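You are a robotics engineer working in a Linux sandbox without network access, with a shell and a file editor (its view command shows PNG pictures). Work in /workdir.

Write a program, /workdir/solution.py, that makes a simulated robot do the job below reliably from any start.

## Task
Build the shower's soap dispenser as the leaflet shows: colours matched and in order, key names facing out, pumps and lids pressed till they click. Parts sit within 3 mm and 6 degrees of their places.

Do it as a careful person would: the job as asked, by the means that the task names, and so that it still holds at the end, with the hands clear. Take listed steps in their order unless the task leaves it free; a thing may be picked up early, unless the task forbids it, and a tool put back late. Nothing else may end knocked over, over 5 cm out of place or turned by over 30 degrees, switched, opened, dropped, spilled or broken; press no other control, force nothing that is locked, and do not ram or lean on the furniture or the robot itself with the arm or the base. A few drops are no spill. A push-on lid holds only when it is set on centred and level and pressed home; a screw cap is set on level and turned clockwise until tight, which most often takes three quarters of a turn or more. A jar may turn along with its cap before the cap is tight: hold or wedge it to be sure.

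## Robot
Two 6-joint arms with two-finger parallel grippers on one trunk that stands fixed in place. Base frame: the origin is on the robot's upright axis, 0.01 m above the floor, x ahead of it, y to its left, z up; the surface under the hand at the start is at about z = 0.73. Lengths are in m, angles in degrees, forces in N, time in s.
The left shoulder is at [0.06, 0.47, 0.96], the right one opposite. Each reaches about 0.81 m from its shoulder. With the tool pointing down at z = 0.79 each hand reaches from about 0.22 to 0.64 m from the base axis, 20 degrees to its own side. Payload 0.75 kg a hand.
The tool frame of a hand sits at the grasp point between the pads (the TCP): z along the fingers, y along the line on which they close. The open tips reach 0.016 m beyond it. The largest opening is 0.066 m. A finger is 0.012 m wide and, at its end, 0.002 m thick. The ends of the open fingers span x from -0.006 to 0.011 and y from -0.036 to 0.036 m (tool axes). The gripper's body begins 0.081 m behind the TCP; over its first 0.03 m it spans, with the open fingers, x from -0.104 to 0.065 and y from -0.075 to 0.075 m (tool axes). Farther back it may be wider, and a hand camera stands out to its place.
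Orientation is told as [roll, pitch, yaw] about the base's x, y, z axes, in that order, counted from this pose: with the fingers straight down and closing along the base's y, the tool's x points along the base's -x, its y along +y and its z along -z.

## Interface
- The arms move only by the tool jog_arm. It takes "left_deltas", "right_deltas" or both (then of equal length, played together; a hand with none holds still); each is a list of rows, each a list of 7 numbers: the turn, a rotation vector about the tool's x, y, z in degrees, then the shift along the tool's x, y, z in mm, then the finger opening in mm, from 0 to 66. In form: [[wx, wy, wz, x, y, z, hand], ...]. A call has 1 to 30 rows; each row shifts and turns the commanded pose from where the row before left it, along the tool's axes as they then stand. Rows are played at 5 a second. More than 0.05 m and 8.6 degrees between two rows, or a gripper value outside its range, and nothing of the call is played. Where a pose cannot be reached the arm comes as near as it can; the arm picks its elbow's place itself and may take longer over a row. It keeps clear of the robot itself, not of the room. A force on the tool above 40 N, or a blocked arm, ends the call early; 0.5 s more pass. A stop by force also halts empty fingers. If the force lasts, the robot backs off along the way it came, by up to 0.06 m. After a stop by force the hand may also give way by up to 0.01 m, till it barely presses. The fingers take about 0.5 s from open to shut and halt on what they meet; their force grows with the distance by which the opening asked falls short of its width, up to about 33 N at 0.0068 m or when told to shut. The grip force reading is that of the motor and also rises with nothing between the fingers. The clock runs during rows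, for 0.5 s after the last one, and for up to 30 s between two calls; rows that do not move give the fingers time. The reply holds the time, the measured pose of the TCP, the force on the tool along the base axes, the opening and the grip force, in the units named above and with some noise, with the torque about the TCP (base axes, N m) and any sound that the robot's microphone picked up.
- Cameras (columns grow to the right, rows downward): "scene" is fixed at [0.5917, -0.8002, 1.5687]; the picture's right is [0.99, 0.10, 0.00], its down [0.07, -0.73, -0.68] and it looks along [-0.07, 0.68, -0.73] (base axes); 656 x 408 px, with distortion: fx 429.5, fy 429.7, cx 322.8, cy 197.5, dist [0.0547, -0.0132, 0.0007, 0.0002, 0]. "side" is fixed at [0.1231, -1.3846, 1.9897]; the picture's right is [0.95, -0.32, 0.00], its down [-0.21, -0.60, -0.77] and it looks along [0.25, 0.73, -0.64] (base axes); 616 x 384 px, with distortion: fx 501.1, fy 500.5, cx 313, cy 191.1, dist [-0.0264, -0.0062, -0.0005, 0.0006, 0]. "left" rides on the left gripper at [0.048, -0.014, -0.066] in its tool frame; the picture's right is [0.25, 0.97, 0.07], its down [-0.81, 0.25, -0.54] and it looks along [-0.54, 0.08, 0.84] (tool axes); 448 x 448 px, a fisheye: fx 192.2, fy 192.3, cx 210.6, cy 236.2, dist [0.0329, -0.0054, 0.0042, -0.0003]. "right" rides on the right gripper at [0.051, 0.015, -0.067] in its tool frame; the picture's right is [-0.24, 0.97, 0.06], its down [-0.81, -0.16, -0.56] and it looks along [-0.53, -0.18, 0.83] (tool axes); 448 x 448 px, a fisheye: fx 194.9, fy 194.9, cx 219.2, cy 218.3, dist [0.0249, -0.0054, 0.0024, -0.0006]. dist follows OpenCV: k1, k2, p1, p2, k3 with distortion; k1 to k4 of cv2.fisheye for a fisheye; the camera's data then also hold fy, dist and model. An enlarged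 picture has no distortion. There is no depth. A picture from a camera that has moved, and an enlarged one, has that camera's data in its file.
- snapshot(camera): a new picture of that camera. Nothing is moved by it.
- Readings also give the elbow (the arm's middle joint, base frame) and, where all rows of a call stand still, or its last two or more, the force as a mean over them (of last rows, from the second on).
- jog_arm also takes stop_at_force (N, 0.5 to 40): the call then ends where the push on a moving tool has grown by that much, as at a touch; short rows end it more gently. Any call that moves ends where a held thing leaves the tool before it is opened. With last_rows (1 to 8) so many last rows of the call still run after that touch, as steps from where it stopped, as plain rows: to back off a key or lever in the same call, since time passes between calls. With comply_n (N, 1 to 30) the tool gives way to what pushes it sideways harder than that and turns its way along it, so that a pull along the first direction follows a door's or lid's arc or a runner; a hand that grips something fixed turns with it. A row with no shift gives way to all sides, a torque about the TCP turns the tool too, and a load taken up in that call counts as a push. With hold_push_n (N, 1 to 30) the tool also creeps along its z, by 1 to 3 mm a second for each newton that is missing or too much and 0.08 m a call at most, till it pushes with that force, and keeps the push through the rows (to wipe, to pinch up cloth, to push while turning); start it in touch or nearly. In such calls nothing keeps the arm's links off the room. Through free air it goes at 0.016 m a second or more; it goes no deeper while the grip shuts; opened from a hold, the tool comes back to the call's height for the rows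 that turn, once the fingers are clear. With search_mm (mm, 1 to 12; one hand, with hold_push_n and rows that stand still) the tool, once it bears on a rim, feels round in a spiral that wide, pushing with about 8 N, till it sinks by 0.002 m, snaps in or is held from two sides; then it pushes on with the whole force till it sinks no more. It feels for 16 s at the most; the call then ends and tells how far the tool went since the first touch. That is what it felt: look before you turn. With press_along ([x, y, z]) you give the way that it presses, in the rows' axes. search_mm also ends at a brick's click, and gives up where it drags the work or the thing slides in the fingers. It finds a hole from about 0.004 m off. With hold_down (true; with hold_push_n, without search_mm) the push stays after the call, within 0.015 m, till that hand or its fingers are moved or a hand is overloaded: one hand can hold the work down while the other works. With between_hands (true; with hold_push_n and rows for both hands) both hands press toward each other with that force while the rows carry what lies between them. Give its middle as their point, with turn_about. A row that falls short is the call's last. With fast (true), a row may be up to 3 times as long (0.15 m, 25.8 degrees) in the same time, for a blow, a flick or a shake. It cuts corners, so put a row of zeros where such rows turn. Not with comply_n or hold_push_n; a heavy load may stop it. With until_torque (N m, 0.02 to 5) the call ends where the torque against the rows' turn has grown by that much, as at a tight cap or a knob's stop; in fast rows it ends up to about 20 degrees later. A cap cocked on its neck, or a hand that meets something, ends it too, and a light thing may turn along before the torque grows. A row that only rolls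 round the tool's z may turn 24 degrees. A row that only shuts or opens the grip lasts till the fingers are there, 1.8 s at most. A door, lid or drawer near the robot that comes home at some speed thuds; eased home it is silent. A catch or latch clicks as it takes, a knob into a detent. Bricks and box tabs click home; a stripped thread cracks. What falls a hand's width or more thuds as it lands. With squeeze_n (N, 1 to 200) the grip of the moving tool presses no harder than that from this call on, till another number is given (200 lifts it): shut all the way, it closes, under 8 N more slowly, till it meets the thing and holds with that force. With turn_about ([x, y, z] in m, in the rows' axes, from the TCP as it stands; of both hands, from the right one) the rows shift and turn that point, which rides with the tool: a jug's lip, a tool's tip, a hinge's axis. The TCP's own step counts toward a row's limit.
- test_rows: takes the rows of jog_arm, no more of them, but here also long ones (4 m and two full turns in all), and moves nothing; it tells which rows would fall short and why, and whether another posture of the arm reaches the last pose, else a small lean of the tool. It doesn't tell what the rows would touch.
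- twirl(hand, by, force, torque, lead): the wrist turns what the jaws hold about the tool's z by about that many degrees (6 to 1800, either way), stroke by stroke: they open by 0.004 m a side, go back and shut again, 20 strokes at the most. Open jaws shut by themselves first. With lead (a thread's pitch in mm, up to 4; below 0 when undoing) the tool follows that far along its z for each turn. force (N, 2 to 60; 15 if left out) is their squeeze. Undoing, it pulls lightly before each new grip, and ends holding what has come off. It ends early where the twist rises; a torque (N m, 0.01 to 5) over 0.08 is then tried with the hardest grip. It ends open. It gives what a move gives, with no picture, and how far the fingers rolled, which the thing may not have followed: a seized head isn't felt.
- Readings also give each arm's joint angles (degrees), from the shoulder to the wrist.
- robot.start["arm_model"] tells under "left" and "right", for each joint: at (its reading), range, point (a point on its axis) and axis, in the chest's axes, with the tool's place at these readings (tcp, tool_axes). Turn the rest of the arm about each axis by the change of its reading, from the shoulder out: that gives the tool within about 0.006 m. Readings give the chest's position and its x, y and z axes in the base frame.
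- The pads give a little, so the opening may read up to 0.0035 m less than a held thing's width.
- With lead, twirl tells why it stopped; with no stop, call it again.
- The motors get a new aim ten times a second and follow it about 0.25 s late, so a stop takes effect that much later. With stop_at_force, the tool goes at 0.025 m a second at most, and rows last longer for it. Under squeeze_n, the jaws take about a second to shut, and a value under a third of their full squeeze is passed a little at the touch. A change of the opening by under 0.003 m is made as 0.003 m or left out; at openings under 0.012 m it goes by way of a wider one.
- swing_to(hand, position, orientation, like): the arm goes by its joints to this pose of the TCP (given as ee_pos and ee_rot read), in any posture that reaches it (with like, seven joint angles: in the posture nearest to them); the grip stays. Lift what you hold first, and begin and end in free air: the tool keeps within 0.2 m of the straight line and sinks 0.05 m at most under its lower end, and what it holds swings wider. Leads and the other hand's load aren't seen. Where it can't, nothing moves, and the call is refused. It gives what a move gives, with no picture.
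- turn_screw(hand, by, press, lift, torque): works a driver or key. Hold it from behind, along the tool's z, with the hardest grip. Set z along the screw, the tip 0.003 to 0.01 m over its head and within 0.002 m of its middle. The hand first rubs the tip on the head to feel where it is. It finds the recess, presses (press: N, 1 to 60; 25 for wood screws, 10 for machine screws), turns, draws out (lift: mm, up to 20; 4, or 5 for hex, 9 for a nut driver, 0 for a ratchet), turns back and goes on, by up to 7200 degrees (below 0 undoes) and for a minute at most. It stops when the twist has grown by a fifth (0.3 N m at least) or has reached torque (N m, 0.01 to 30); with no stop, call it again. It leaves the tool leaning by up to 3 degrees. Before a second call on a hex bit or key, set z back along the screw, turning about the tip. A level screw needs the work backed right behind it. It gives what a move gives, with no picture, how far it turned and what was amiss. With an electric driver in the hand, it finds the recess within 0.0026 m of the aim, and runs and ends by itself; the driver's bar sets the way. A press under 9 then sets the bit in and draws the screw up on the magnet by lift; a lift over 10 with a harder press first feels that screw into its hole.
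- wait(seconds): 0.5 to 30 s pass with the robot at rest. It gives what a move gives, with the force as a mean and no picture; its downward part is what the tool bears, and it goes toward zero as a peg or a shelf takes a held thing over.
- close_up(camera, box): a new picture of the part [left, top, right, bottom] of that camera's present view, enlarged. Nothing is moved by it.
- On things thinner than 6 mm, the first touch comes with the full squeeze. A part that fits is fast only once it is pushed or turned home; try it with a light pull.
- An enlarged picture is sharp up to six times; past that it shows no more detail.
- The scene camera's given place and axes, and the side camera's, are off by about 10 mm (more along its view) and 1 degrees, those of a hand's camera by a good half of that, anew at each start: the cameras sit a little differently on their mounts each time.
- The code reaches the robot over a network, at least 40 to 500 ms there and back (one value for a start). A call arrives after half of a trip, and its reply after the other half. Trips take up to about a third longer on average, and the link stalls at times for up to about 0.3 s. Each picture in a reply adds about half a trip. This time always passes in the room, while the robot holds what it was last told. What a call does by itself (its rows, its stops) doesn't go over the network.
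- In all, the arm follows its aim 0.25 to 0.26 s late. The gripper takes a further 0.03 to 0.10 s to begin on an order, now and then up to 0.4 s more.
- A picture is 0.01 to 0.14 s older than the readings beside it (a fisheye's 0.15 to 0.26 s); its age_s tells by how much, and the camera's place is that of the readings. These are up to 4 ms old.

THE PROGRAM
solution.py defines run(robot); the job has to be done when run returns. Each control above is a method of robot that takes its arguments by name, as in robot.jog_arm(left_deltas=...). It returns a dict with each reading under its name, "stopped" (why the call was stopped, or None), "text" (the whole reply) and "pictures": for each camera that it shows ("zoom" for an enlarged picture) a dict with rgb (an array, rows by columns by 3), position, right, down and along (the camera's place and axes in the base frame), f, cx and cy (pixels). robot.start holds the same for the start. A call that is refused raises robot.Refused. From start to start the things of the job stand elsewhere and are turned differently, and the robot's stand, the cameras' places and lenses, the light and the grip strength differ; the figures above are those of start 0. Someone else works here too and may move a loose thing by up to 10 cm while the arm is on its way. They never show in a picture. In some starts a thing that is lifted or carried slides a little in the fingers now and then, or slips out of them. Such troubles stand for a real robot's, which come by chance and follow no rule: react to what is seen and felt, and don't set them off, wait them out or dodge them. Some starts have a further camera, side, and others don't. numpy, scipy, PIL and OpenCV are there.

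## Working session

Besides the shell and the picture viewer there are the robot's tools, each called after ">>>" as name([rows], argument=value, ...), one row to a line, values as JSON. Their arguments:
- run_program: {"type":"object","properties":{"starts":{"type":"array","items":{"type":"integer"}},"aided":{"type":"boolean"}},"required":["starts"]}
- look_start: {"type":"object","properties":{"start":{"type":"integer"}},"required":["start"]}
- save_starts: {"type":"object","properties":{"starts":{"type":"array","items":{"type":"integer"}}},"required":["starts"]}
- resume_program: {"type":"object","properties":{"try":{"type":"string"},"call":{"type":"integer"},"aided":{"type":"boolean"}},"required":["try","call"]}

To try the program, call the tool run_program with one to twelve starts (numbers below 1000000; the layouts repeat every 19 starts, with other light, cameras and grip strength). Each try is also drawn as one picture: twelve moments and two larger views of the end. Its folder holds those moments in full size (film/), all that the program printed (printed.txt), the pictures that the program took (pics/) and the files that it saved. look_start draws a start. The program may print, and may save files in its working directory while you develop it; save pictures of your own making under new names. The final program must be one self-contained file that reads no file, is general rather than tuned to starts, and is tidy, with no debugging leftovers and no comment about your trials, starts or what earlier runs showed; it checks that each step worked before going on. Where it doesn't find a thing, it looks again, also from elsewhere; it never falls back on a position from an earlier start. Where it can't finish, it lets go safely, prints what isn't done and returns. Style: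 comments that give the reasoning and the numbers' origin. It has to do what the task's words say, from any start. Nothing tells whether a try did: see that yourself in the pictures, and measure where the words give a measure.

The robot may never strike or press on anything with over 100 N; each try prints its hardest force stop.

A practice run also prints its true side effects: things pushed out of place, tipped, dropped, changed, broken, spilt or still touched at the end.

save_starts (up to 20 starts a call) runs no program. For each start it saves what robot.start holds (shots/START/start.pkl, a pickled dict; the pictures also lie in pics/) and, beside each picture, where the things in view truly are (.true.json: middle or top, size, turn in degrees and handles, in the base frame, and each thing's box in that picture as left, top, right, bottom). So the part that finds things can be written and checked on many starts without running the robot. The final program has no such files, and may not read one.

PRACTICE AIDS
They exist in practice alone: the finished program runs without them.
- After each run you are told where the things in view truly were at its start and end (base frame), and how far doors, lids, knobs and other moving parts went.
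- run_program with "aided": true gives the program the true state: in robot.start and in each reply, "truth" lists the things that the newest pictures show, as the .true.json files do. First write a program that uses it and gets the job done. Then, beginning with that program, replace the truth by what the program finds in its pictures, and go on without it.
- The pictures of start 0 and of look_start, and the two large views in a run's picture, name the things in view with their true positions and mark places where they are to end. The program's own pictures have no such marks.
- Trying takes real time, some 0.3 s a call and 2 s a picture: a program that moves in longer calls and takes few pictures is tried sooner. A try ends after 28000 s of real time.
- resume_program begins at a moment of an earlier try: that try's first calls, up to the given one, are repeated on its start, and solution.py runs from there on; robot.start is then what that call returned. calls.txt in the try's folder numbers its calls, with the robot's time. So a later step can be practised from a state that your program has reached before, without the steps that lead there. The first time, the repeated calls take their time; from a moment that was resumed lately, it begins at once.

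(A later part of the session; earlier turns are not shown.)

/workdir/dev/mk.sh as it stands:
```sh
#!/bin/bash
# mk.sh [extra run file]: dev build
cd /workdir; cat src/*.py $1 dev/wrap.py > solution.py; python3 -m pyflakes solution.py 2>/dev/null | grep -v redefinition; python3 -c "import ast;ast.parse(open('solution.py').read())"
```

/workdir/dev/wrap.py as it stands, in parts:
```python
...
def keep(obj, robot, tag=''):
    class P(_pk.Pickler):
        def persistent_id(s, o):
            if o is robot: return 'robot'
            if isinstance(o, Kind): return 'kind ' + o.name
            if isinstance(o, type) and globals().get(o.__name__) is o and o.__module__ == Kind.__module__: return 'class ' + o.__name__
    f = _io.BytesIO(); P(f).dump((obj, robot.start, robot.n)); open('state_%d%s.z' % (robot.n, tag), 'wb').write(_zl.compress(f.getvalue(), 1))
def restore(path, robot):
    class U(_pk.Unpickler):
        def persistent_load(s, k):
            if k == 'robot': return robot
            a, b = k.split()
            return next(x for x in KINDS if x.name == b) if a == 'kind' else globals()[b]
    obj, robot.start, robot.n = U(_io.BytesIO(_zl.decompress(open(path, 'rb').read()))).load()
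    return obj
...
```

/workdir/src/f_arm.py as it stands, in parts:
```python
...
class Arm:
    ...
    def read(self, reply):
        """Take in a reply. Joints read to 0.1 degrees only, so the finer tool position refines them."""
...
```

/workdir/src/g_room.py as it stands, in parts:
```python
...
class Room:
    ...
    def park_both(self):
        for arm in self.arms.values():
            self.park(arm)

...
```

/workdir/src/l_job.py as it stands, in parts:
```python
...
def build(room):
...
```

```bash
cd /workdir && cat src/g_room.py src/j_plan.py
```

```text
# ---------------------------------------------------------------- what is where

class Room:
    """The robot's knowledge of its surroundings, with the means to look at them and to move among them."""

    def __init__(self, robot):
        self.robot, self.random = robot, np.random.default_rng(0)
        self.arms = {side: Arm(robot, side) for side in ("left", "right")}
        self.fixed = {name: Unknown(View(picture).pose, 1, 12)
                      for name, picture in robot.start["pictures"].items() if name not in self.arms}
        self.base, self.leaflet, self.order, self.parts = None, None, None, []
        self.table, self.scale, self.shapes, self.casts = 0.74, 1.0, {}, {}
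        self.platform = Thing(Shape().box((-300, -650, 790), (185, 650, 836)), np.eye(4))
        # Till the table is surveyed, the arms keep above the dispenser's posts and short of the leaflet.
        self.fence = Thing(Shape().box((200, -900, 700), (900, 900, 960)).box((740, -900, 700), (900, 900, 1050)),
                           np.eye(4))

    @property
    def things(self):
        return [thing for thing in (self.base, self.leaflet, self.platform, *self.parts) if thing]

    @property
    def loose(self):
        return [part for part in self.parts if not part.seated]

    def but(self, thing):
        return [other for other in self.things if other is not thing]

    def lacking(self, colour):
        """The kinds of this colour that have not been found, once for each piece."""
        kinds = [kind for kind in KINDS if colour in kind.colours]
        kinds = [kind for kind in kinds for _ in range(1 if kind.name == "bar" else 3 // len(kind.colours))]
        for part in self.parts:
            if part.colour == colour:
                kinds.remove(part.kind)
        return kinds

    def other(self, arm):
        return next(other for other in self.arms.values() if other is not arm)

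    # -------- looking

    def lens(self, camera, picture=None):
        """The camera's view as it stands now; without a new picture it only serves to tell what would show."""
        balls = np.vstack([arm.balls(arm.joints, arm.width, camera=side != camera) for side, arm in self.arms.items()])
        if camera in self.arms:
            chain = self.arms[camera].chain + [self.arms[camera].mount]
        else:
            chain = [self.fixed[camera], Unknown(np.eye(4), 0.03, 0.1)]
        return View(picture or self.robot.start["pictures"][camera], camera, chain, balls + [0, 0, 0, 1.5 * MM])

    def take(self, camera, points=None):
        """A new picture, enlarged round those of the points that lie in it."""
        box = points is not None and self.lens(camera).box_round(points)
        if box:
            return self.lens(camera, self.robot.close_up(camera=camera, box=box)["pictures"]["zoom"])
        return self.lens(camera, self.robot.snapshot(camera=camera)["pictures"][camera])

    def take_all(self):
        return [self.take(camera) for camera in [*self.arms, *self.fixed]]

    def sightings(self, views, things):
        sightings = [Sighting(view, thing, self.things) for view in views for thing in things]
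        return [sighting for sighting in sightings if len(sighting.points) > 5]

    # -------- moving

    def clearance(self, balls, ignore=(), most=0.04, table=True):
        """The gap between each set of balls and the table or the nearest thing, up to `most`."""
        centres, radii = balls[..., :3].reshape(-1, 3), balls[..., 3].ravel()
        gaps = np.minimum(centres[:, 2] - table * self.table - radii, most)
        for thing in self.things + [self.fence]:
            if not thing.holder and thing not in ignore:
                corners = thing.corners(most)
                near = np.flatnonzero(centres[:, 2] - radii < corners[:, 2].max())
                for axis in (1, 0):
                    outside = abs(centres[near, axis] - corners[:, axis].mean()) - np.ptp(corners[:, axis]) / 2
                    near = near[outside < radii[near]]
                distances = thing.shape.distance(carry(inverse(thing.pose), centres[near]))
                gaps[near] = np.minimum(gaps[near], distances - radii[near])
        return gaps.reshape(balls.shape[:-1]).min(-1, initial=most)

    def gaps(self, arm, joints):
        """The clearance of an arm as it is now, with what it holds, in each of these postures."""
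        balls = arm.balls(joints, max(arm.width, arm.opening), arm.load)
        other = self.other(arm)
        mine, theirs = balls[:, ::3], other.balls(other.joints, WIDEST)[::3]
        apart = KDTree(theirs[:, :3]).query(mine[..., :3], distance_upper_bound=0.15)[0].min(1)
        from_own_stand = norm((arm.tool_at(joints) - arm.shoulder)[:, :2, 3])
        return np.min([self.clearance(balls), apart - 0.1, from_own_stand - 0.15], axis=0)

    def leg(self, arm, start, end, needed):
        """Rows from one posture straight to another, shorter where the room is tight; None if it is blocked."""
        sweeps = norm(np.diff(arm.balls(np.linspace(start, end, 5), arm.width, arm.load)[..., :3], axis=0))
        length = sweeps.max(1).sum()
        for spacing in (40 * MM, 8 * MM):
            postures = np.linspace(start, end, int(length / spacing) + 3)
            gaps = self.gaps(arm, postures)
            if (gaps < needed(postures)).any():
                return None
        # The joints lag unequally, which bends the way by up to half a row's length.
        change = abs(end - start)
        rows = np.maximum(length / gaps.clip(6 * MM, 35 * MM), change.sum() / (7 * DEG)) / (len(postures) - 1)
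        rows = np.r_[0, np.cumsum(np.maximum(rows[1:], rows[:-1]))]
        shares = np.interp(np.linspace(0, rows[-1], int(rows[-1]) + 2)[1:], rows, np.linspace(0, 1, len(rows)))
        return start + shares[:, None] * (end - start)

    def route(self, arm, goal, room):
        """Rows to a posture that keep `room` from all things, but for the way out of and into tight ends."""
        ends = np.array([arm.joints, goal])
        end_gaps, end_places = self.gaps(arm, ends), arm.tool_at(ends)[:, :3, 3]

        def needed(postures):
            away = cdist(arm.tool_at(postures)[:, :3, 3], end_places)
            return np.minimum(room, (end_gaps - 1.5 * MM + away * room / 0.15).min(1))

        # Stopovers: postures between the ends, drawn up and back and jumbled, and straight above the ends.
        between = ends[0] + self.random.uniform(-0.3, 1.3, (160, 1)).clip(0, 1) * (ends[1] - ends[0])
        jumble = self.random.normal([0, -22, 5, 0, 0, 0], [12, 15, 20, 20, 20, 20], (160, 6)) * DEG
        above = arm.solve(rise([[0.02], [0.04], [0.08], [0.12], [0.18]]) @ arm.tool_at(ends)).reshape(-1, 6)
        stops = np.vstack([above, between + jumble * self.random.uniform(0.1, 1.5, (160, 1))])
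        stops = np.vstack([ends, stops[(arm.margin(stops) > 0) & (self.gaps(arm, stops) > needed(stops))]])
        levers = stops * [0.5, 0.5, 0.4, 0.15, 0.2, 0.1]       # about how far each joint swings the hand
        lengths, legs = cdist(levers, levers) + 0.02, {}
        while len(legs) < 400:
            before = dijkstra(lengths, indices=1, return_predecessors=True)[1]
            if before[0] < 0:
                break
            here, rows = 0, []
            while here != 1:
                pair = here, before[here]
                if pair not in legs:
                    legs[pair] = self.leg(arm, *stops[list(pair)], needed)
                if legs[pair] is None:
                    lengths[pair] = lengths[pair[::-1]] = np.inf
                    break
                here = pair[1]
                rows.extend(legs[pair])
            else:
                return rows
        return None

    def travel(self, arm, goal):
        """Go round all known things to a posture."""
        for room in (25 * MM, 15 * MM, 8 * MM):
            rows = self.route(arm, goal, room)
            if rows:
                arm.trim = np.zeros(6)
                arm.forget_drift()
                return arm.follow(rows)
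        raise Trouble(f"no free way for the {arm.side} arm")

    def park(self, arm):
        """Draw the arm back out of the other's way, to where it hides least of the table from the fixed cameras."""
        inward = -np.sign(arm.shoulder[1, 3])
        goals = np.array([[25 * inward, -30, 100, 0, 60, 0], [45 * inward, -30, 100, 0, 60, 0],
                          [25 * inward, -45, 130, 0, 50, 0]]) * DEG
        spots = lattice(0.2, 0.04) * [1, 2, 0] + [0.5, 0.15, 0.8]
        hidden = [sum(behind_balls(camera.prior[:3, 3], spots, balls).mean() for camera in self.fixed.values())
                  for balls in arm.balls(goals, WIDEST)]
        if abs(arm.joints - goals).max(1).min() > 8 * DEG:
            self.travel(arm, goals[np.argmin(np.add(hidden, [0, 0.05, 0.1]))])

    def park_both(self):
        for arm in self.arms.values():
            self.park(arm)

    def viewpoints(self, arm, target, nearest, farthest):
        """Free postures in which the arm's camera sees the target past the fingers."""
        count = 4000
        slant = spin(EZ, self.random.uniform(0, 2 * np.pi, count)) @ spin(EY, self.random.uniform(115, 180, count) * DEG)
        roll = spin(EZ, self.random.uniform(0, 2 * np.pi, count))
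        back = rise(-self.random.uniform(nearest, farthest, count))
        # The fingers hide the picture's lower half, so the target goes 25 degrees above its centre.
        postures = arm.solve(shift(target) @ slant @ roll @ back @ spin(EX, -25 * DEG) @ inverse(arm.mount.pose))
        postures = postures[(arm.margin(postures) > 8) & (abs(postures[:, [3, 5]]).max(1) < 110 * DEG)][:300]
        return postures[self.gaps(arm, postures) > 0.03] if len(postures) else postures

    def look_from_best(self, arm, points, distances, merit, balls=np.zeros((0, 4))):
        """Bring a hand's camera to where it sees most of the points; merit rates the directions to it from them."""
        postures = self.viewpoints(arm, points.mean(0), *distances)
        if len(postures):
            cameras = arm.tool_at(postures) @ arm.mount.pose
            things, picture = [thing for thing in self.things if not thing.holder], self.robot.start["pictures"][arm.side]
            shares = np.array([View(picture, arm.side, [pose], balls).shows(points, things).mean() for pose in cameras])
            rays = cameras[:, :3, 3] - points.mean(0)
            merits = shares * merit(unit(rays)) / np.sqrt(norm(rays)) - 0.1 * norm(postures[:, [3, 5]])
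            self.travel(arm, postures[merits.argmax()])


# ---------------------------------------------------------------- choosing grips and stopovers

SPARE = 10 * MM         # the fingers open this much wider than the part
HOVER = 45 * MM         # the hand comes down and leaves straight over this height
# Costs: of one more pick and place, of a grasp that is worth avoiding, and of what cannot be done.
TRIP, AWKWARD, HOPELESS = 2, 3, 30


@dataclasses.dataclass
class Move:
    """One pick and place."""
    arm: Arm
    grasp: np.ndarray   # the tool's pose in the part's frame
    width: float
    flaw: float         # above zero for a makeshift grasp
    goal: np.ndarray    # the part's pose afterwards


def seat_of(room, kind, station):
    """The pose in which a part belongs at a station: -1 is the left one, 1 the right one."""
    return room.base.pose @ shift(np.array([station * PITCH, *kind.seat]) * room.scale * MM)


def lifted(tools, heights):
    """The tool raised by these heights; where the fingers lean, they first slide off the part along its faces."""
    closing = tools[..., :3, 1]
    aside = -closing * [1, 1, 0] * closing[..., 2:]
    return shift(np.multiply.outer(heights, EZ + 0 * aside) + np.multiply.outer(np.minimum(heights, 0.015), aside)) @ tools


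@contextlib.contextmanager
def supposing(part, pose):
    """Think of a part as lying elsewhere."""
    kept = part.holder, part.place, part.rest
    part.holder = None
    part.believe(pose)
    yield
    part.holder, part.place, part.rest = kept


def grasps_of(kind, scale):
    """Tool poses in a part's frame, from all round each hold's axis, and the widths that they grip."""
    grasps, widths = [], []
    for height, width, axis, bite in kind.holds:
        approach = EX if axis[2] else -EZ
        for sign in (1,) if kind.round and not axis[2] else (1, -1):
            upright = frame(np.column_stack([np.cross(sign * axis, approach), sign * axis, approach]))
            tilts = spin(EY, np.arange(0, 1 if axis[2] else 360, 10) * DEG)
            grasps.extend(rise(height * scale * MM) @ upright @ tilts @ shift(bite * MM * EZ - TIP))
            widths += [width * scale * MM] * len(tilts)
    return np.array(grasps), np.array(widths)


class Planner:
    """Rates the ways to grip one part and to bring it somewhere."""

    def __init__(self, room, part, ignore=()):
        self.room, self.part, self.ignore, self.arms = room, part, [part, *ignore], list(room.arms.values())
        self.turns = spin(EZ, np.arange(0, 360, part.kind.repeats) * DEG)
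        self.grasps, self.widths = grasps_of(part.kind, room.scale)
        self.flaws = np.zeros(len(self.grasps))
        if part.holder:     # the grip as it really is comes last
            self.add([inverse(part.holder.load[1])], part.holder.width + PADS, part.flaw)

    def add(self, grasps, widths, flaws):
        self.grasps, self.widths = np.concatenate([self.grasps, grasps]), np.r_[self.widths, widths]
        self.flaws = np.r_[self.flaws, flaws]

    def rate(self, arm, tools, widths, rough=False):
        """The cost of gripping in each of these tool poses. A rough one leaves out what the hand would meet."""
        room, costs = self.room, np.full(len(tools), np.inf)
        # The fingers have to close nearly level to come down on both sides of the part.
        able = (abs(tools[:, 2, 1]) < 0.43) & (tools[:, 2, 2] < 3 * (tools[:, 2, 3] - room.table) - 0.2)
        joints = arm.solve(lifted(tools[able], [0, HOVER / 2, HOVER]))
        margin = arm.margin(joints).min(0)
        # Best are joints far from their ends, a wrist that is little twisted and a hand that points down.
        awkward = (1 - margin / 25).clip(0) ** 2 + 0.1 * norm(joints[0][:, [3, 5]]) ** 2 + 1 + tools[able, 2, 2]
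        costs[able] = np.where(margin > 0, awkward + 3 * abs(tools[able, 2, 1]), np.inf)
        for width in () if rough else set(widths[able][margin > 0]):
            balls = np.hstack(arm.balls(joints[:, (margin > 0) & (widths[able] == width)], min(width + SPARE, WIDEST)))
            # The fingertips are steered by sight; the bulky rest of the hand is known less well.
            fine = balls[0, :, 3] < 5 * MM
            tips, rest = (room.clearance(balls[:, chosen], self.ignore, 0.012) for chosen in (fine, ~fine))
            tight = 2 * (1 - tips / (4 * MM)).clip(0) ** 2 + 3 * (1 - rest / (12 * MM)) ** 2
            costs[np.isfinite(costs) & (widths == width)] += tight + HOPELESS * (np.minimum(tips, rest + MM) < 0)
        return costs

    def stances(self, arm, pose, rough=False):
        """For each grasp of the part at a pose, the cost of the best way to stand the arm, and that tool pose."""
        tools = pose @ self.turns @ self.grasps[:, None]
        costs = self.rate(arm, tools.reshape(-1, 4, 4), self.widths.repeat(len(self.turns)), rough)
        best = np.arange(len(tools)), costs.reshape(len(tools), -1).argmin(1)
        return costs.reshape(len(tools), -1)[best].clip(0, HOPELESS), tools[best]

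    def costs(self, pose, rough=False):
        """The cost of each grasp at a pose, for one arm and then for the other."""
        return np.concatenate([self.stances(arm, pose, rough)[0] for arm in self.arms])

    def improvise(self, arm, height, width, axis, bite):
        """Add grasps of a hold that are askew, off its middle or with the very tips; they only serve for carrying."""
        part, random, size = self.part, self.room.random, np.ptp(self.part.shape.bounds, axis=0)
        tries = random.uniform(-1, 1, (20000, 5))
        for jitter in (0.08, 0.04, 0.02, 0):     # each round varies the best of the round before
            yaw, lean, tilt, slide, back = tries.T
            grips = spin(EZ, yaw * np.pi) @ spin(EX, lean * 25 * DEG) @ spin(EY, np.pi + tilt * 80 * DEG)
            grips = rise(height * self.room.scale * MM) @ frame(part.pose[:3, :3].T) @ grips
            grips[:, size.argmax(), 3] += slide * (size.max() - np.median(size)) / 4
            grasps = grips @ rise((bite - abs(back) * (1.6 * bite - 4.5)) * MM) @ shift(-TIP)
            askew = np.arccos(abs(grips[:, :3, 1] @ carry(self.turns, axis).T).max(1).clip(0, 1)) / (20 * DEG)
            flaws = np.where(askew < 2, 0.5 + askew ** 2 + slide ** 2 / 2 + back ** 2, np.inf)
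            # Askew, the part needs more room between the pads, which are about 15 mm wide there.
            widths = (width * self.room.scale + 5 * np.round(askew)) * MM
            able = np.flatnonzero(flaws + self.rate(arm, part.pose @ grasps, widths, rough=True) < HOPELESS)[:250]
            costs = flaws[able] + self.rate(arm, part.pose @ grasps[able], widths[able])
            best = able[costs.argsort()]
            tries = random.normal(tries[best[:15]], jitter * np.array([0.6, 2, 1, 3, 3]), (100, len(best[:15]), 5))
            tries = tries.reshape(-1, 5).clip(-1, 1)
        best = best[:sum(costs < HOPELESS):10][:3]
        self.add(grasps[best], widths[best], flaws[best])

    def picks(self):
        """The cost of each grasp of the part where it is now."""
        if self.part.holder:
            costs = np.full((2, len(self.grasps)), float(HOPELESS))
            costs[self.arms.index(self.part.holder), -1] = 0
            return costs.ravel()
        costs = self.costs(self.part.pose)
        if costs.min() > AWKWARD:
            for arm, hold in itertools.product(self.arms, self.part.kind.holds):
                self.improvise(arm, *hold)
            costs = self.costs(self.part.pose)
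        return costs + np.tile(self.flaws, 2)

    def stopovers(self, count):
        """Poses in which the part could be set down on free spots of the table, and how cramped each is."""
        room, part = self.room, self.part
        usual = min(abs(part.pose[2, 2] - np.cos(np.array([0, part.kind.tumbles[0]]) * DEG))) < 0.2
        rests = resting_poses(part.kind, part.shape, [0, part.kind.tumbles[0]] if usual else part.kind.tumbles, 360)
        x, y, yaw = room.random.uniform((-0.5, -0.17, 0), (0.5, 0.17, 2 * np.pi), (10 * count, 3)).T
        poses = shift(np.c_[x, y, 0 * x]) @ spin(EZ, yaw) @ rests[room.random.integers(len(rests), size=len(x))]
        poses = room.base.pose @ poses[carry(poses, part.shape.bounds)[..., 1].min(1) > -0.18]      # off the edge
        reaches = cdist(poses[:, :2, 3], [arm.shoulder[:2, 3] for arm in self.arms])
        free = room.clearance(carry_balls(poses, fill(*part.shape.bounds)), [part], 0.07, table=False)
        # Half of them as near to both arms as can be, for handing a part across.
        able = np.flatnonzero((free > 0.015) & (reaches.min(1) < 0.65))
        chosen = np.r_[able[:count // 2], able[reaches[able].max(1).argsort()[:count // 2]]]
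        return poses[chosen], 1.5 * (1 - free[chosen] / 0.07) ** 2

    def plan(self, goal, aside=False):
        """The first move of the easiest way to a pose, by stopovers if need be or asked for; None if there is none."""
        part, poses, tolls, exact = self.part, [self.part.pose, goal], [0, 0], {0, 1}
        costs = [self.picks(), self.costs(goal) + HOPELESS * np.tile(self.flaws > 0, 2)]
        if aside or min(costs[0] + costs[1]) > min(costs[0]) + min(costs[1]) + TRIP:
            for pose, toll in zip(*self.stopovers(300 if part.turnable else 100)):
                x, y, _ = carry(inverse(self.room.base.pose), pose[:3, 3])
                if not (aside and (abs(x) < 0.25 and y > 0 or norm(pose[:3, 3] - part.middle) < 0.1)):
                    poses, tolls, costs = poses + [pose], tolls + [toll], costs + [self.costs(pose, rough=True)]
        count = len(self.grasps)
        costs = np.array(costs)
        links = np.array([(row + costs).min(1) for row in costs])
        if aside:
            links[1, 0] = HOPELESS
        while True:
            totals, after = dijkstra(links + tolls + TRIP, indices=1, return_predecessors=True)
            if totals[0] > HOPELESS:
                return None
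            way = [after[0]]
            while way[-1] != 1:
                way.append(after[way[-1]])
            if exact.issuperset(way):
                side, grip = divmod((costs[0] + costs[way[0]]).argmin(), count)
                print("plan", part, round(totals[0], 1), "moves", len(way), self.arms[side].side, "grip", grip, costs[[0, way[0]], side * count + grip].round(1))  #DEV
                grasp = inverse(part.pose) @ self.stances(self.arms[side], part.pose)[1][grip]
                return Move(self.arms[side], grasp, self.widths[grip], self.flaws[grip], poses[way[0]])
            for node in set(way) - exact:
                costs[node] = self.costs(poses[node])
                links[node] = links[:, node] = (costs[node] + costs).min(1)
                exact.add(node)


def effort(room, part, ignore=()):
    """The cost of the easiest plain grasp of a part where it lies."""
    return Planner(room, part, ignore).costs(part.pose).min()


def next_pair(room, kind, stations):
    """The part and the station to do next: of the easiest way to share out the parts, the hardest piece."""
    parts = [part for part in room.loose if part.kind is kind]
    planner = Planner(room, parts[0], parts)
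    picks = [planner.costs(part.pose) for part in parts]
    seats = {station: planner.costs(seat_of(room, kind, station)) for station in stations}

    def costs(order):
        return [min(min(pick + seats[station]), min(pick) + min(seats[station]) + TRIP)
                + 1000 * (part.colour in SOAPS and part.colour != room.order[station + 1])
                for part, pick, station in zip(parts, picks, order)]

    order = min(itertools.permutations(stations), key=lambda order: sum(costs(order)))
    return max(zip(parts, order), key=lambda pair: min(seats[pair[1]]))


def in_the_way(room, part, seat):
    """Loose parts to be moved first: those that hinder the grasp of this one, and those that it would shut in."""
    others = [other for other in room.loose if other is not part]
    with supposing(part, seat):
        shut_in = [other for other in others
                   if norm(other.middle - part.middle) < 0.3 and effort(room, other, others) > AWKWARD]
    for hard in [part, *shut_in]:
        near = {other for other in room.loose if other is not hard and norm(other.middle - hard.middle) < 0.2}

        def cost(ignore):
            return Planner(room, hard, ignore).picks().min()

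        plain = cost(())
        alone = cost(near) if plain > AWKWARD else plain
        if plain > alone + TRIP + 0.5:
            yield from [other for other in others if other in near and cost(near - {other}) > alone + 1]
        if hard is not part:
            yield hard
```

```bash
cd /workdir && cat src/h_calib.py src/i_find.py
```

```text
# ---------------------------------------------------------------- calibration on the dispenser's base

def lock_on(room, view, degrees):
    """Turn a view whose direction is off by up to so many degrees until the base fits it; returns how well."""
    base, step = room.base, 4 * MM
    ray = base.middle - view.eye
    across = unit(np.cross(ray, view.pose[:3, 1]))
    offsets = lattice(norm(ray) * degrees * DEG + 15 * MM, step, across, np.cross(unit(ray), across))
    poses = [shift(base.middle + depth * unit(ray)) @ spin(unit(ray), roll * DEG) @ shift(-base.middle) @ base.pose
             for roll in np.arange(-degrees, degrees + 1, 2) for depth in np.array([-2, 0, 2]) * degrees * MM]
    seen = sweep([view], base.shape, poses, offsets, step)[0][1]
    loose = Unknown(inverse(view.pose) @ base.pose @ inverse(seen) @ view.pose, degrees, 4 * degrees)
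    view.chain = view.chain + [loose]
    sightings = room.sightings([view], [base])
    fit(sightings, [loose], (6, 4, 2.5, 0))
    view.chain[-1] = Unknown(np.eye(4), 0.02, 0.1)
    view.chain[-1].move(np.r_[difference(np.eye(4), loose.pose), 0])
    return quality(sightings)


def find_base(room):
    """Look for the base with each camera in turn. It faces the robot, give or take 40 degrees."""
    shape = base_shape()
    spots = lattice(0.5, 0.1) + [0.5, 0, room.table]
    for camera in [*room.fixed, *room.arms]:
        view = room.take(camera)
        shown = spots[(abs(spots[:, 0] - 0.5) < 0.25) & view.shows(spots + DECK * MM * EZ)]
        poses = (shift(shown)[:, None] @ spin(EZ, np.arange(-130, -49, 5) * DEG)).reshape(-1, 4, 4)
        for _, pose in sweep([view], shape, poses, lattice(0.072, 6 * MM), 6 * MM)[:3]:
            base = Thing(shape, pose)
            close = room.take(camera, base.hull(0.07))
            poses = pose @ spin(EZ, np.arange(-6, 7, 1.5) * DEG)
            base.believe(sweep([close], shape, poses, lattice(0.09, 3 * MM), 3 * MM)[0][1], 4, 20, 0.03)
            sighting = Sighting(close, base)
            fit([sighting], [base.place], (6, 4, 2.5, 0))
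            print("base", camera, round(quality([sighting]), 2), round(sighting.share, 2), base.pose[:3, 3].round(3))  #DEV
            if quality([sighting]) > 0.6 and sighting.share > 0.6:
                upright = shift(base.pose[:3, 3]) @ spin(EZ, np.arctan2(base.pose[1, 0], base.pose[0, 0]))
                base.believe(upright, (0, 0, 5), 30, 0.03, about=upright)
                return base
    raise Trouble("the dispenser's base is nowhere to be seen")


def calibrate(room):
    """Find the errors of both arms and all cameras, and the base's pose and scale, from views of the base."""
    base, sightings, wide = room.base, [], []
    # No loose part stands higher than a tank, and the leaflet stands behind the base.
    unseen = Shape().box((-900, -260, 0), (900, 500, 110)).box((-900, 200, 0), (900, 500, 300))
    room.fence = Thing(unseen.box((-160, -40, 0), (160, 40, 225)), base.pose)

    def add(camera, degrees):
        view = room.take(camera, base.hull(0.006 * degrees))
        match = lock_on(room, view, degrees)
        if match < 0.65: print("lock", camera, round(match, 2), (view.chain[-1].offset[:6] / np.repeat([DEG, MM], 3)).round(1))  #DEV
        if match < 0.55:
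            return False
        sightings.extend(room.sightings([view], [base]))
        fit(sightings, unknowns(sightings), (3, 0))
        return True

    room.fixed = {camera: pose for camera, pose in room.fixed.items() if add(camera, 4)}
    for side, arm in room.arms.items():
        postures, visited, good = room.viewpoints(arm, carry(base.pose, 0.06 * EZ), 0.26, 0.5), [], 0
        while good < 7:
            if len(visited) > 12 or not len(postures):
                raise Trouble(f"the {side} hand's camera does not make out the base")
            # Begin with the most ordinary posture, then go on to the one least like those so far.
            novelty = cdist(postures, visited).min(1) if good else -cdist(postures, postures).mean(1)
            visited.append(postures[novelty.argmax()])
            postures = np.delete(postures, novelty.argmax(), axis=0)
            room.travel(arm, visited[-1])
            good += add(side, 8 if good < 3 else 4)
            wide.append(room.take(side))
        room.park(arm)
    room.scale = 1 + base.place.offset[6]
    base.place.allow(0, 0)
    room.base = Thing(base.shape.scaled(room.scale), base.pose / [room.scale, room.scale, room.scale, 1])
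    room.shapes = {name: shape.scaled(room.scale) for name, shape in part_shapes().items()}
    room.table = room.base.pose[2, 3]
    return sightings, wide


def adjust(room, sightings):
    """Refine the calibration with the parts, which lie level with the base all over the table; then fix it."""
    for part in room.parts:
        part.believe(rise(room.table - part.hull(0.0)[:, 2].min()) @ part.pose, (0, 0, 3 * part.turnable), (5, 5, 0.1))
        sightings, part.views = sightings + room.sightings(part.views, [part]), []
    fit(sightings, unknowns(sightings), (12, 6, 3, 0))
    print("adjust", round(quality(sightings), 2), np.round(sorted(quality([s]) for s in sightings if s.detail.sum() > 30)[:6], 2), [a.stand.offset.round(3) for a in room.arms.values()])  #DEV
    for unknown in unknowns(sightings):
        unknown.allow(0, 0)


def unknowns(sightings):
    """The poses that are still free to move in these sightings."""
    links = [link for sighting in sightings for link in sighting.chain + sighting.view.chain]
    return [link for link in links if isinstance(link, Unknown) and link.spread.any()]


# ---------------------------------------------------------------- finding the leaflet and the parts
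# A tint is (log red / green, log blue / green), which hardly changes with brightness or shade.
TINTS = {"green": (-0.3, -0.3), "orange": (0.48, -0.5), "purple": (0.2, 0.38), "blue": (-0.45, 0.5), "grey": (0, 0)}
LEAN = spin(EX, -30.3 * DEG)        # of the leaflet on its flap


def tints(view, points):
    """The picture's tints at these points of the room."""
    columns, rows = np.round(view.pixels(points)).astype(int).clip(0, view.size - 1).T
    levels = np.log(view.rgb[rows, columns] + 6.0)
    return levels[:, [0, 2]] - levels[:, [1]]


def colours(room, view, points):
    """The name of the colour at each point; "table" where there is none of the parts' colours."""
    cast, table = room.casts[view.camera]
    return np.array([*TINTS, "table"])[cdist(tints(view, points), [*(cast + list(TINTS.values())), table]).argmin(1)]


def learn_casts(room, views):
    """Each camera's tint of the white deck and of the table."""
    deck = carry(room.base.pose, np.array(list(itertools.product(range(-105, 106, 10), (-22, 20), [DECK + 4]))) * MM)
    table = carry(room.base.pose, lattice(0.18, 0.02) * [2.5, 1, 0])
    for camera in {view.camera for view in views}:
        seen = [np.vstack([tints(view, points[view.shows(points, room.things)]) for view in views
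                           if view.camera == camera]) for points in (deck, table)]
        room.casts[camera] = [np.median(values, axis=0) if len(values) else np.zeros(2) for values in seen]


def close_ups(room, thing, margin, count=2, without=None):
    """Enlarged pictures of a thing from the cameras that see it best."""
    points, merits = thing.hull(0.0)[::18], {}
    for camera in [*room.arms, *room.fixed]:
        lens = room.lens(camera)
        share = lens.shows(points, room.but(thing)).mean()
        if share > 0.25 and camera != without:
            merits[camera] = share ** 2 * np.sqrt(lens.focal[0] / norm(lens.eye - thing.middle))
    return [room.take(camera, thing.hull(margin)) for camera in sorted(merits, key=merits.get, reverse=True)[:count]]


def best_views(room, views, point, count):
    """The views that show a point of the table largest."""
    views = [view for view in views if view.shows(point[None], room.things)[0]]
    return sorted(views, key=lambda view: norm(view.eye - point) / view.focal[0])[:count]


def find_leaflet(room, views):
    """The leaflet, which leans somewhere behind the base, and its size."""
    near = best_views(room, views, carry(room.base.pose, np.array([0.1, 0.3, 0.1])), 10)

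    def likeliest(feet, size, step):
        poses = (feet[:, None] @ spin(EZ, np.arange(-2, 3) * step / 0.15) @ LEAN).reshape(-1, 4, 4)
        found = [(score, size, pose) for size in size + np.arange(-2, 3) * step / 0.3 for score, pose in
                 sweep(near, leaflet_shape().scaled(size), poses, lattice(7 * step, step), step, room.things)[:2]]
        return sorted(found, key=lambda entry: -entry[0])

    feet = room.base.pose @ shift([(x, 0.27, 0) for x in np.arange(-0.4, 0.41, 0.1)])
    for _, size, pose in likeliest(feet, 1.02 * room.scale, 16 * MM):
        _, size, pose = likeliest(pose[None] @ inverse(LEAN), size, 6 * MM)[0]
        leaflet = Thing(leaflet_shape().scaled(size), pose)
        leaflet.place.allow(2, 8, 0.03)
        sightings = room.sightings(views, [leaflet])
        fit(sightings, [leaflet.place], (6, 4, 2.5, 0))
        print("leaflet", round(quality(sightings), 2), round(size / room.scale, 3), (inverse(room.base.pose) @ leaflet.pose)[:3, 3].round(3))  #DEV
        if quality(sightings) > 0.77:
            return leaflet, size
    raise Trouble("the leaflet is nowhere to be seen")


def read_leaflet(room, views):
    """The colours in the leaflet's view from above, from left to right."""
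    leaflet, size = find_leaflet(room, views)
    hues = np.zeros((3, 2))
    for view in views + close_ups(room, leaflet, 0.02):
        for hue, x in zip(hues, (49, 99, 149)):     # the three keys in that panel, mm from the card's middle and foot
            points = carry(leaflet.pose, lattice(4 * MM, 2 * MM, EX, EZ) + np.array([x, 0, 26]) * size * MM)
            hue += (tints(view, points[view.shows(points, room.things)]) - room.casts[view.camera][0]).sum(0)
    order = [max(SOAPS, key=lambda soap: hue @ unit(np.array(TINTS[soap]))) for hue in hues]
    if len(set(order)) < 3:
        raise Trouble("the leaflet's colours cannot be told apart")
    room.leaflet, room.order = leaflet, order


def agreement(room, part, views):
    """How well these views show a part where it is thought to be; each view may be a millimetre or two off."""
    copies = [Thing(part.shape, part.pose, 0, 1) for _ in views]
    sightings = [Sighting(view, copy, room.but(part)) for view, copy in zip(views, copies)]
    fit(sightings, [copy.place for copy in copies], (2, 0))
    return quality(sightings)


def refine(room, part, views):
    """Fit a part that lies on the table to these views; returns how well it fits."""
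    part.believe(part.pose, (0.5, 0.5, 8 * part.turnable), (4, 4, 1))
    fit(room.sightings(views, [part]), [part.place])
    gap = room.clearance(np.pad(part.hull(0.0), ((0, 0), (0, 1))), (part, room.fence), table=False)
    return agreement(room, part, views) if gap > -5 * MM else 0.0


def name_side(room, key, views):
    """Above zero if the key's name and white stripes are on its -y face, below zero if on the other."""
    verdict = 0.0
    for view, side in itertools.product(views, (-1, 1)):
        face = np.array(list(itertools.product(range(-12, 13, 3), [side * 10], np.arange(14, 32, 0.5))))
        points = carry(key.pose, face * MM * room.scale)
        shown = view.shows(points, room.but(key))
        facing = side * key.pose[:3, 1] @ unit(view.eye - key.middle)
        if facing > 0.2 and shown.mean() > 0.7:
            strength = norm(tints(view, points[shown]) - room.casts[view.camera][0])
            pale = (strength < 0.5 * np.percentile(strength, 80)).mean()
            print("   pale", key, view.camera, side, round(facing, 2), round(pale, 2))  #DEV
            verdict += -side * facing * np.clip(pale / 0.2 - 1, -1, 1)
    return verdict


def overlook(room, target, merit=lambda rays: rays[:, 2]):
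    """A picture of a spot of the table by the nearer hand; from steeply above, unless other directions are asked for."""
    arm = min(room.arms.values(), key=lambda arm: norm(arm.shoulder[:3, 3] - target))
    room.park(room.other(arm))
    room.look_from_best(arm, target + lattice(0.02, 0.01) + 5 * MM * EZ, (0.3, 0.42), merit)
    return room.take(arm.side)


def tour(room):
    """Pictures of the whole table from close above, from its left end round the base to its right end."""
    spots = ((-0.4, -0.1), (-0.45, 0.15), (-0.2, 0.1), (0, 0.13), (0.2, 0.1), (0.45, 0.15), (0.4, -0.1))
    views = [overlook(room, carry(room.base.pose, np.array([x, y, 0]))) for x, y in spots]
    room.park_both()
    return views


class TableMap:
    """The colours that views show on a grid over the table and the deck, at the height of the flattest part."""
    STEP, HEIGHT = 4 * MM, 13 * MM

    def __init__(self, room, views):
        self.room, self.views, self.names, self.weights = room, [], [], []
        # The base is bolted to the middle of a table that is 1.3 m wide, 0.21 m from its front edge.
        x, y = np.meshgrid(np.arange(-0.63, 0.63, self.STEP), np.arange(-0.2, 0.42, self.STEP))
        z = np.where((abs(x) < 0.129) & (abs(y + 0.012) < 0.04), DECK * room.scale * MM, 0)
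        self.size, self.floor = x.shape, carry(room.base.pose, np.c_[x.ravel(), y.ravel(), z.ravel()])
        self.cells, self.tree = self.floor + self.HEIGHT * EZ, KDTree(self.floor[:, :2])
        for view in views:
            self.add(view)

    def add(self, view):
        rays = view.eye - self.cells
        self.views.append(view)
        self.names.append(colours(self.room, view, self.cells))
        # Near and steep views smear a tall thing least.
        shown = view.shows(self.cells - rays * self.HEIGHT / rays[:, 2:], self.room.things)
        self.weights.append(shown * view.focal[0] * rays[:, 2] ** 2 / norm(rays) ** 3)

    def explain(self, thing):
        """Discount what a known thing covers."""
        local = inverse(thing.pose)
        near = np.array(self.tree.query_ball_point(thing.middle[:2], thing.radius + 0.2))
        for view, weights in zip(self.views, self.weights):
            weights[near] *= ~thing.shape.hides(carry(local, view.eye), carry(local, self.cells[near]), 4 * MM)

    def votes(self, colour):
        """For each cell, the share of the views that show this colour there."""
        return sum(w * (names == colour) for w, names in zip(self.weights, self.names)) / (sum(self.weights) + 30)

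    def guesses(self, kind, tumbles, votes, cell, views):
        """The best few poses of a kind of part that would cover this cell and lie on voted cells all along."""
        shape = self.room.shapes[kind.name]
        radius = Thing(shape, np.eye(4)).radius
        near = np.array(self.tree.query_ball_point(self.floor[cell, :2], radius + 0.01))
        poses = resting_poses(kind, shape, tumbles, min(15, 6 * MM / radius / DEG))
        cores = carry(poses, fill(*shape.bounds)[:, :3])[:, None, :, :2]
        support = np.array([votes[self.tree.query(core + self.floor[near, None, :2])[1]].mean(-1) for core in cores])
        found = []
        for pose, backed in zip(poses, support > max(0.15, np.sort(support, axis=None)[-1500:][0])):
            if backed.any():
                places = self.floor[near[backed]]
                middle = places.mean(0)
                found += sweep(views, shape, [shift(middle) @ pose], places - middle, self.STEP, self.room.things)
        return [(score, kind, pose) for score, pose in found]

    def identify(self, colour, votes, cell, thorough):
        """The part of this colour that lies at a cell, or None. A thorough look goes near and tries every face."""
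        room, kinds = self.room, dict.fromkeys(self.room.lacking(colour))
        if thorough:
            self.add(overlook(room, self.cells[cell]))
        spot = Thing(Shape().cone((45, 0), (45, 60)).rings((45, 5), (45, 60)), shift(self.floor[cell]))
        close = close_ups(room, spot, 0.02)
        views = close + best_views(room, self.views, self.cells[cell], 3)
        best, best_match = None, 0.55
        report = []  #DEV
        for kind in kinds:
            guesses = self.guesses(kind, kind.tumbles if thorough else kind.tumbles[:1], votes, cell, views)
            for _, _, pose in sorted(guesses, key=lambda guess: -guess[0])[:5]:
                part = Part(kind, colour, room.shapes[kind.name], pose)
                match = refine(room, part, views)
                report.append((round(float(match), 2), kind.name, int(np.arctan2(part.pose[1, 0], part.pose[0, 0]) / DEG)))  #DEV
                if match > best_match:
                    best, best_match = part, match
        print("identify", colour, round(votes[cell], 2), self.floor[cell].round(3), [v.camera for v in close], sorted(set(report))[::-1][:6])  #DEV
        if best:
            best.views = views
            if best.kind.name == "key":
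                if abs(name_side(room, best, close)) < 0.25:
                    overlook(room, best.middle, lambda rays: abs(rays @ best.pose[:3, 1]))
                    close = close_ups(room, best, 0.01)
                if name_side(room, best, close) < 0:
                    best.believe(best.pose @ spin(EZ, np.pi))
        return best

    def find_parts(self, thorough):
        """Add to the room the parts that it lacks and that show in the views."""
        for colour in TINTS:
            tried = np.zeros(len(self.cells), bool)
            for _ in range(len(self.room.lacking(colour)) + 6):
                votes = self.votes(colour)
                blobs = cv2.GaussianBlur(votes.reshape(self.size), (0, 0), 2).ravel() * ~tried
                if blobs.max() < 0.2 or not self.room.lacking(colour):
                    break
                part = self.identify(colour, votes, blobs.argmax(), thorough)
                if part:
                    self.room.parts.append(part)
                    self.explain(part)
                else:
                    tried |= norm(self.cells - self.cells[blobs.argmax()]) < 0.03


def search(room, views):
    """Find the parts that the room lacks: by these views, and then by ever new ones."""
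    for again in (False, True, True):
        if any(map(room.lacking, TINTS)):
            TableMap(room, (tour(room) if again else views) + room.take_all()).find_parts(thorough=True)
    for colour in TINTS:
        for kind in room.lacking(colour):
            raise Trouble(f"one {colour} {kind.name} is nowhere to be seen")
```

```bash
cd /workdir && cat > dev/x5.py <<'E'
def run(robot):
    room=restore(open('/workdir/dev/state.txt').read().strip(),robot)
    for arm in room.arms.values(): arm.heard=""
    build(room); keep(room,robot); room.park_both()
E
dev/mk.sh dev/x5.py; ls runs | tail -25
```

```text
017_start0
018_start0
019_start0
020_start1
020_start2
020_start3
020_start4
020_start5
020_start6
020_start7
020_start8
020_start9
021_start0
021_start10
021_start11
021_start12
021_start13
021_start14
021_start15
021_start16
021_start17
021_start18
021_start9
022_start15
022_start17
```

>>> resume_program(try="020_start5", call=128, aided=true)

```text
start 5: the program crashed; ended at 863 s after 239 calls; force stops 0; side effects: none; picture: runs/023_start5/film.png
truly, at the start (base frame, m): check valve middle [0.653, -0.195, 0.746], turned 71.0 degrees; green push key middle [0.639, 0.208, 0.753], turned -112.0 degrees; green soap tank middle [0.557, 0.016, 0.779], turned -36.0 degrees; filling strainer middle [0.446, 0.178, 0.752], turned -45.0 degrees; check valve middle [0.358, -0.35, 0.746], turned 84.0 degrees; orange push key middle [0.605, -0.476, 0.753], turned 63.0 degrees; orange soap tank middle [0.339, 0.161, 0.779], turned 83.0 degrees; filling strainer middle [0.61, -0.049, 0.752], turned -67.0 degrees; check valve middle [0.516, 0.139, 0.746], turned -59.0 degrees; purple push key middle [0.492, -0.533, 0.753], turned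 121.0 degrees; purple soap tank middle [0.497, 0.388, 0.779], turned -78.0 degrees; filling strainer middle [0.614, -0.142, 0.752], turned 172.0 degrees; lock bar middle [0.33, -0.012, 0.741], turned -115.0 degrees; soap pump middle [0.287, 0.293, 0.753], turned -121.0 degrees; green tank lid middle [0.412, -0.49, 0.748], turned 169.0 degrees; soap pump middle [0.435, -0.43, 0.753], turned 170.0 degrees
truly, at the end (base frame, m): check valve middle [0.462, 0.009, 0.819], turned 87.0 degrees; green push key middle [0.639, 0.208, 0.753], turned -112.0 degrees; green soap tank middle [0.557, 0.016, 0.779], turned -36.0 degrees; filling strainer middle [0.446, 0.178, 0.752], turned -45.0 degrees; check valve middle [0.477, -0.142, 0.819], turned 140.0 degrees; orange push key middle [0.605, -0.476, 0.753], turned 63.0 degrees; orange soap tank middle [0.339, 0.161, 0.779], turned 83.0 degrees; filling strainer middle [0.48, -0.388, 0.752], turned -179.0 degrees; check valve middle [0.469, -0.067, 0.819], turned -42.0 degrees; purple push key middle [0.492, -0.533, 0.753], turned 121.0 degrees; purple soap tank middle [0.497, 0.388, 0.779], turned -78.0 degrees; filling strainer middle [0.614, -0.142, 0.752], turned 172.0 degrees; lock bar middle [0.33, -0.012, 0.741], turned -115.0 degrees; soap pump middle [0.47, -0.066, 0.791], turned 165.0 degrees; green tank lid middle [0.412, -0.49, 0.748], turned 169.0 degrees; soap pump middle [0.477, -0.142, 0.791], turned 166.0 degrees
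calls 367 wall 421 in calls 401 cpu 21 clock 862 MB 194
Traceback (most recent call last):
  File "solution.py", line 1948, in run
    try: _run(r)
         ~~~~^^^
  File "solution.py", line 1896, in run
    build(room); keep(room,robot); room.park_both()
    ~~~~~^^^^^^
  File "solution.py", line 1892, in build
    bring(room, part, seat)
    ~~~~~^^^^^^^^^^^^^^^^^^
  File "solution.py", line 1868, in bring
    pick(room, part, move)
    ~~~~^^^^^^^^^^^^^^^^^^
  File "solution.py", line 1650, in pick
    room.travel(arm, arm.solve(lifted(part.pose @ move.grasp, HOVER)))
    ~~~~~~~~~~~^^^^^^^^^^^^^^^^^^^^^^^^^^^^^^^^^^^^^^^^^^^^^^^^^^^^^^^
  File "solution.py", line 1016, in travel
    return arm.follow(rows)
           ~~~~~~~~~~^^^^^^
  File "solution.py", line 830, in follow
    self.command(aims + aims[-1:])      # the still row lets the fisheye's late picture catch up
    ~~~~~~~~~~~~^^^^^^^^^^^^^^^^^^
  File "solution.py", line 796, in command
    reply = self.robot.jog_arm(**{f"{self.side}_deltas": rows[first:first + 30]}, **options)
  File "solution.py", line 1912, in call
    try: r = getattr(s._r, name)(**kw)
             ~~~~~~~~~~~~~~~~~~~^^^^^^
Refused: row 9 steps farther than a row can; nothing moved
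```

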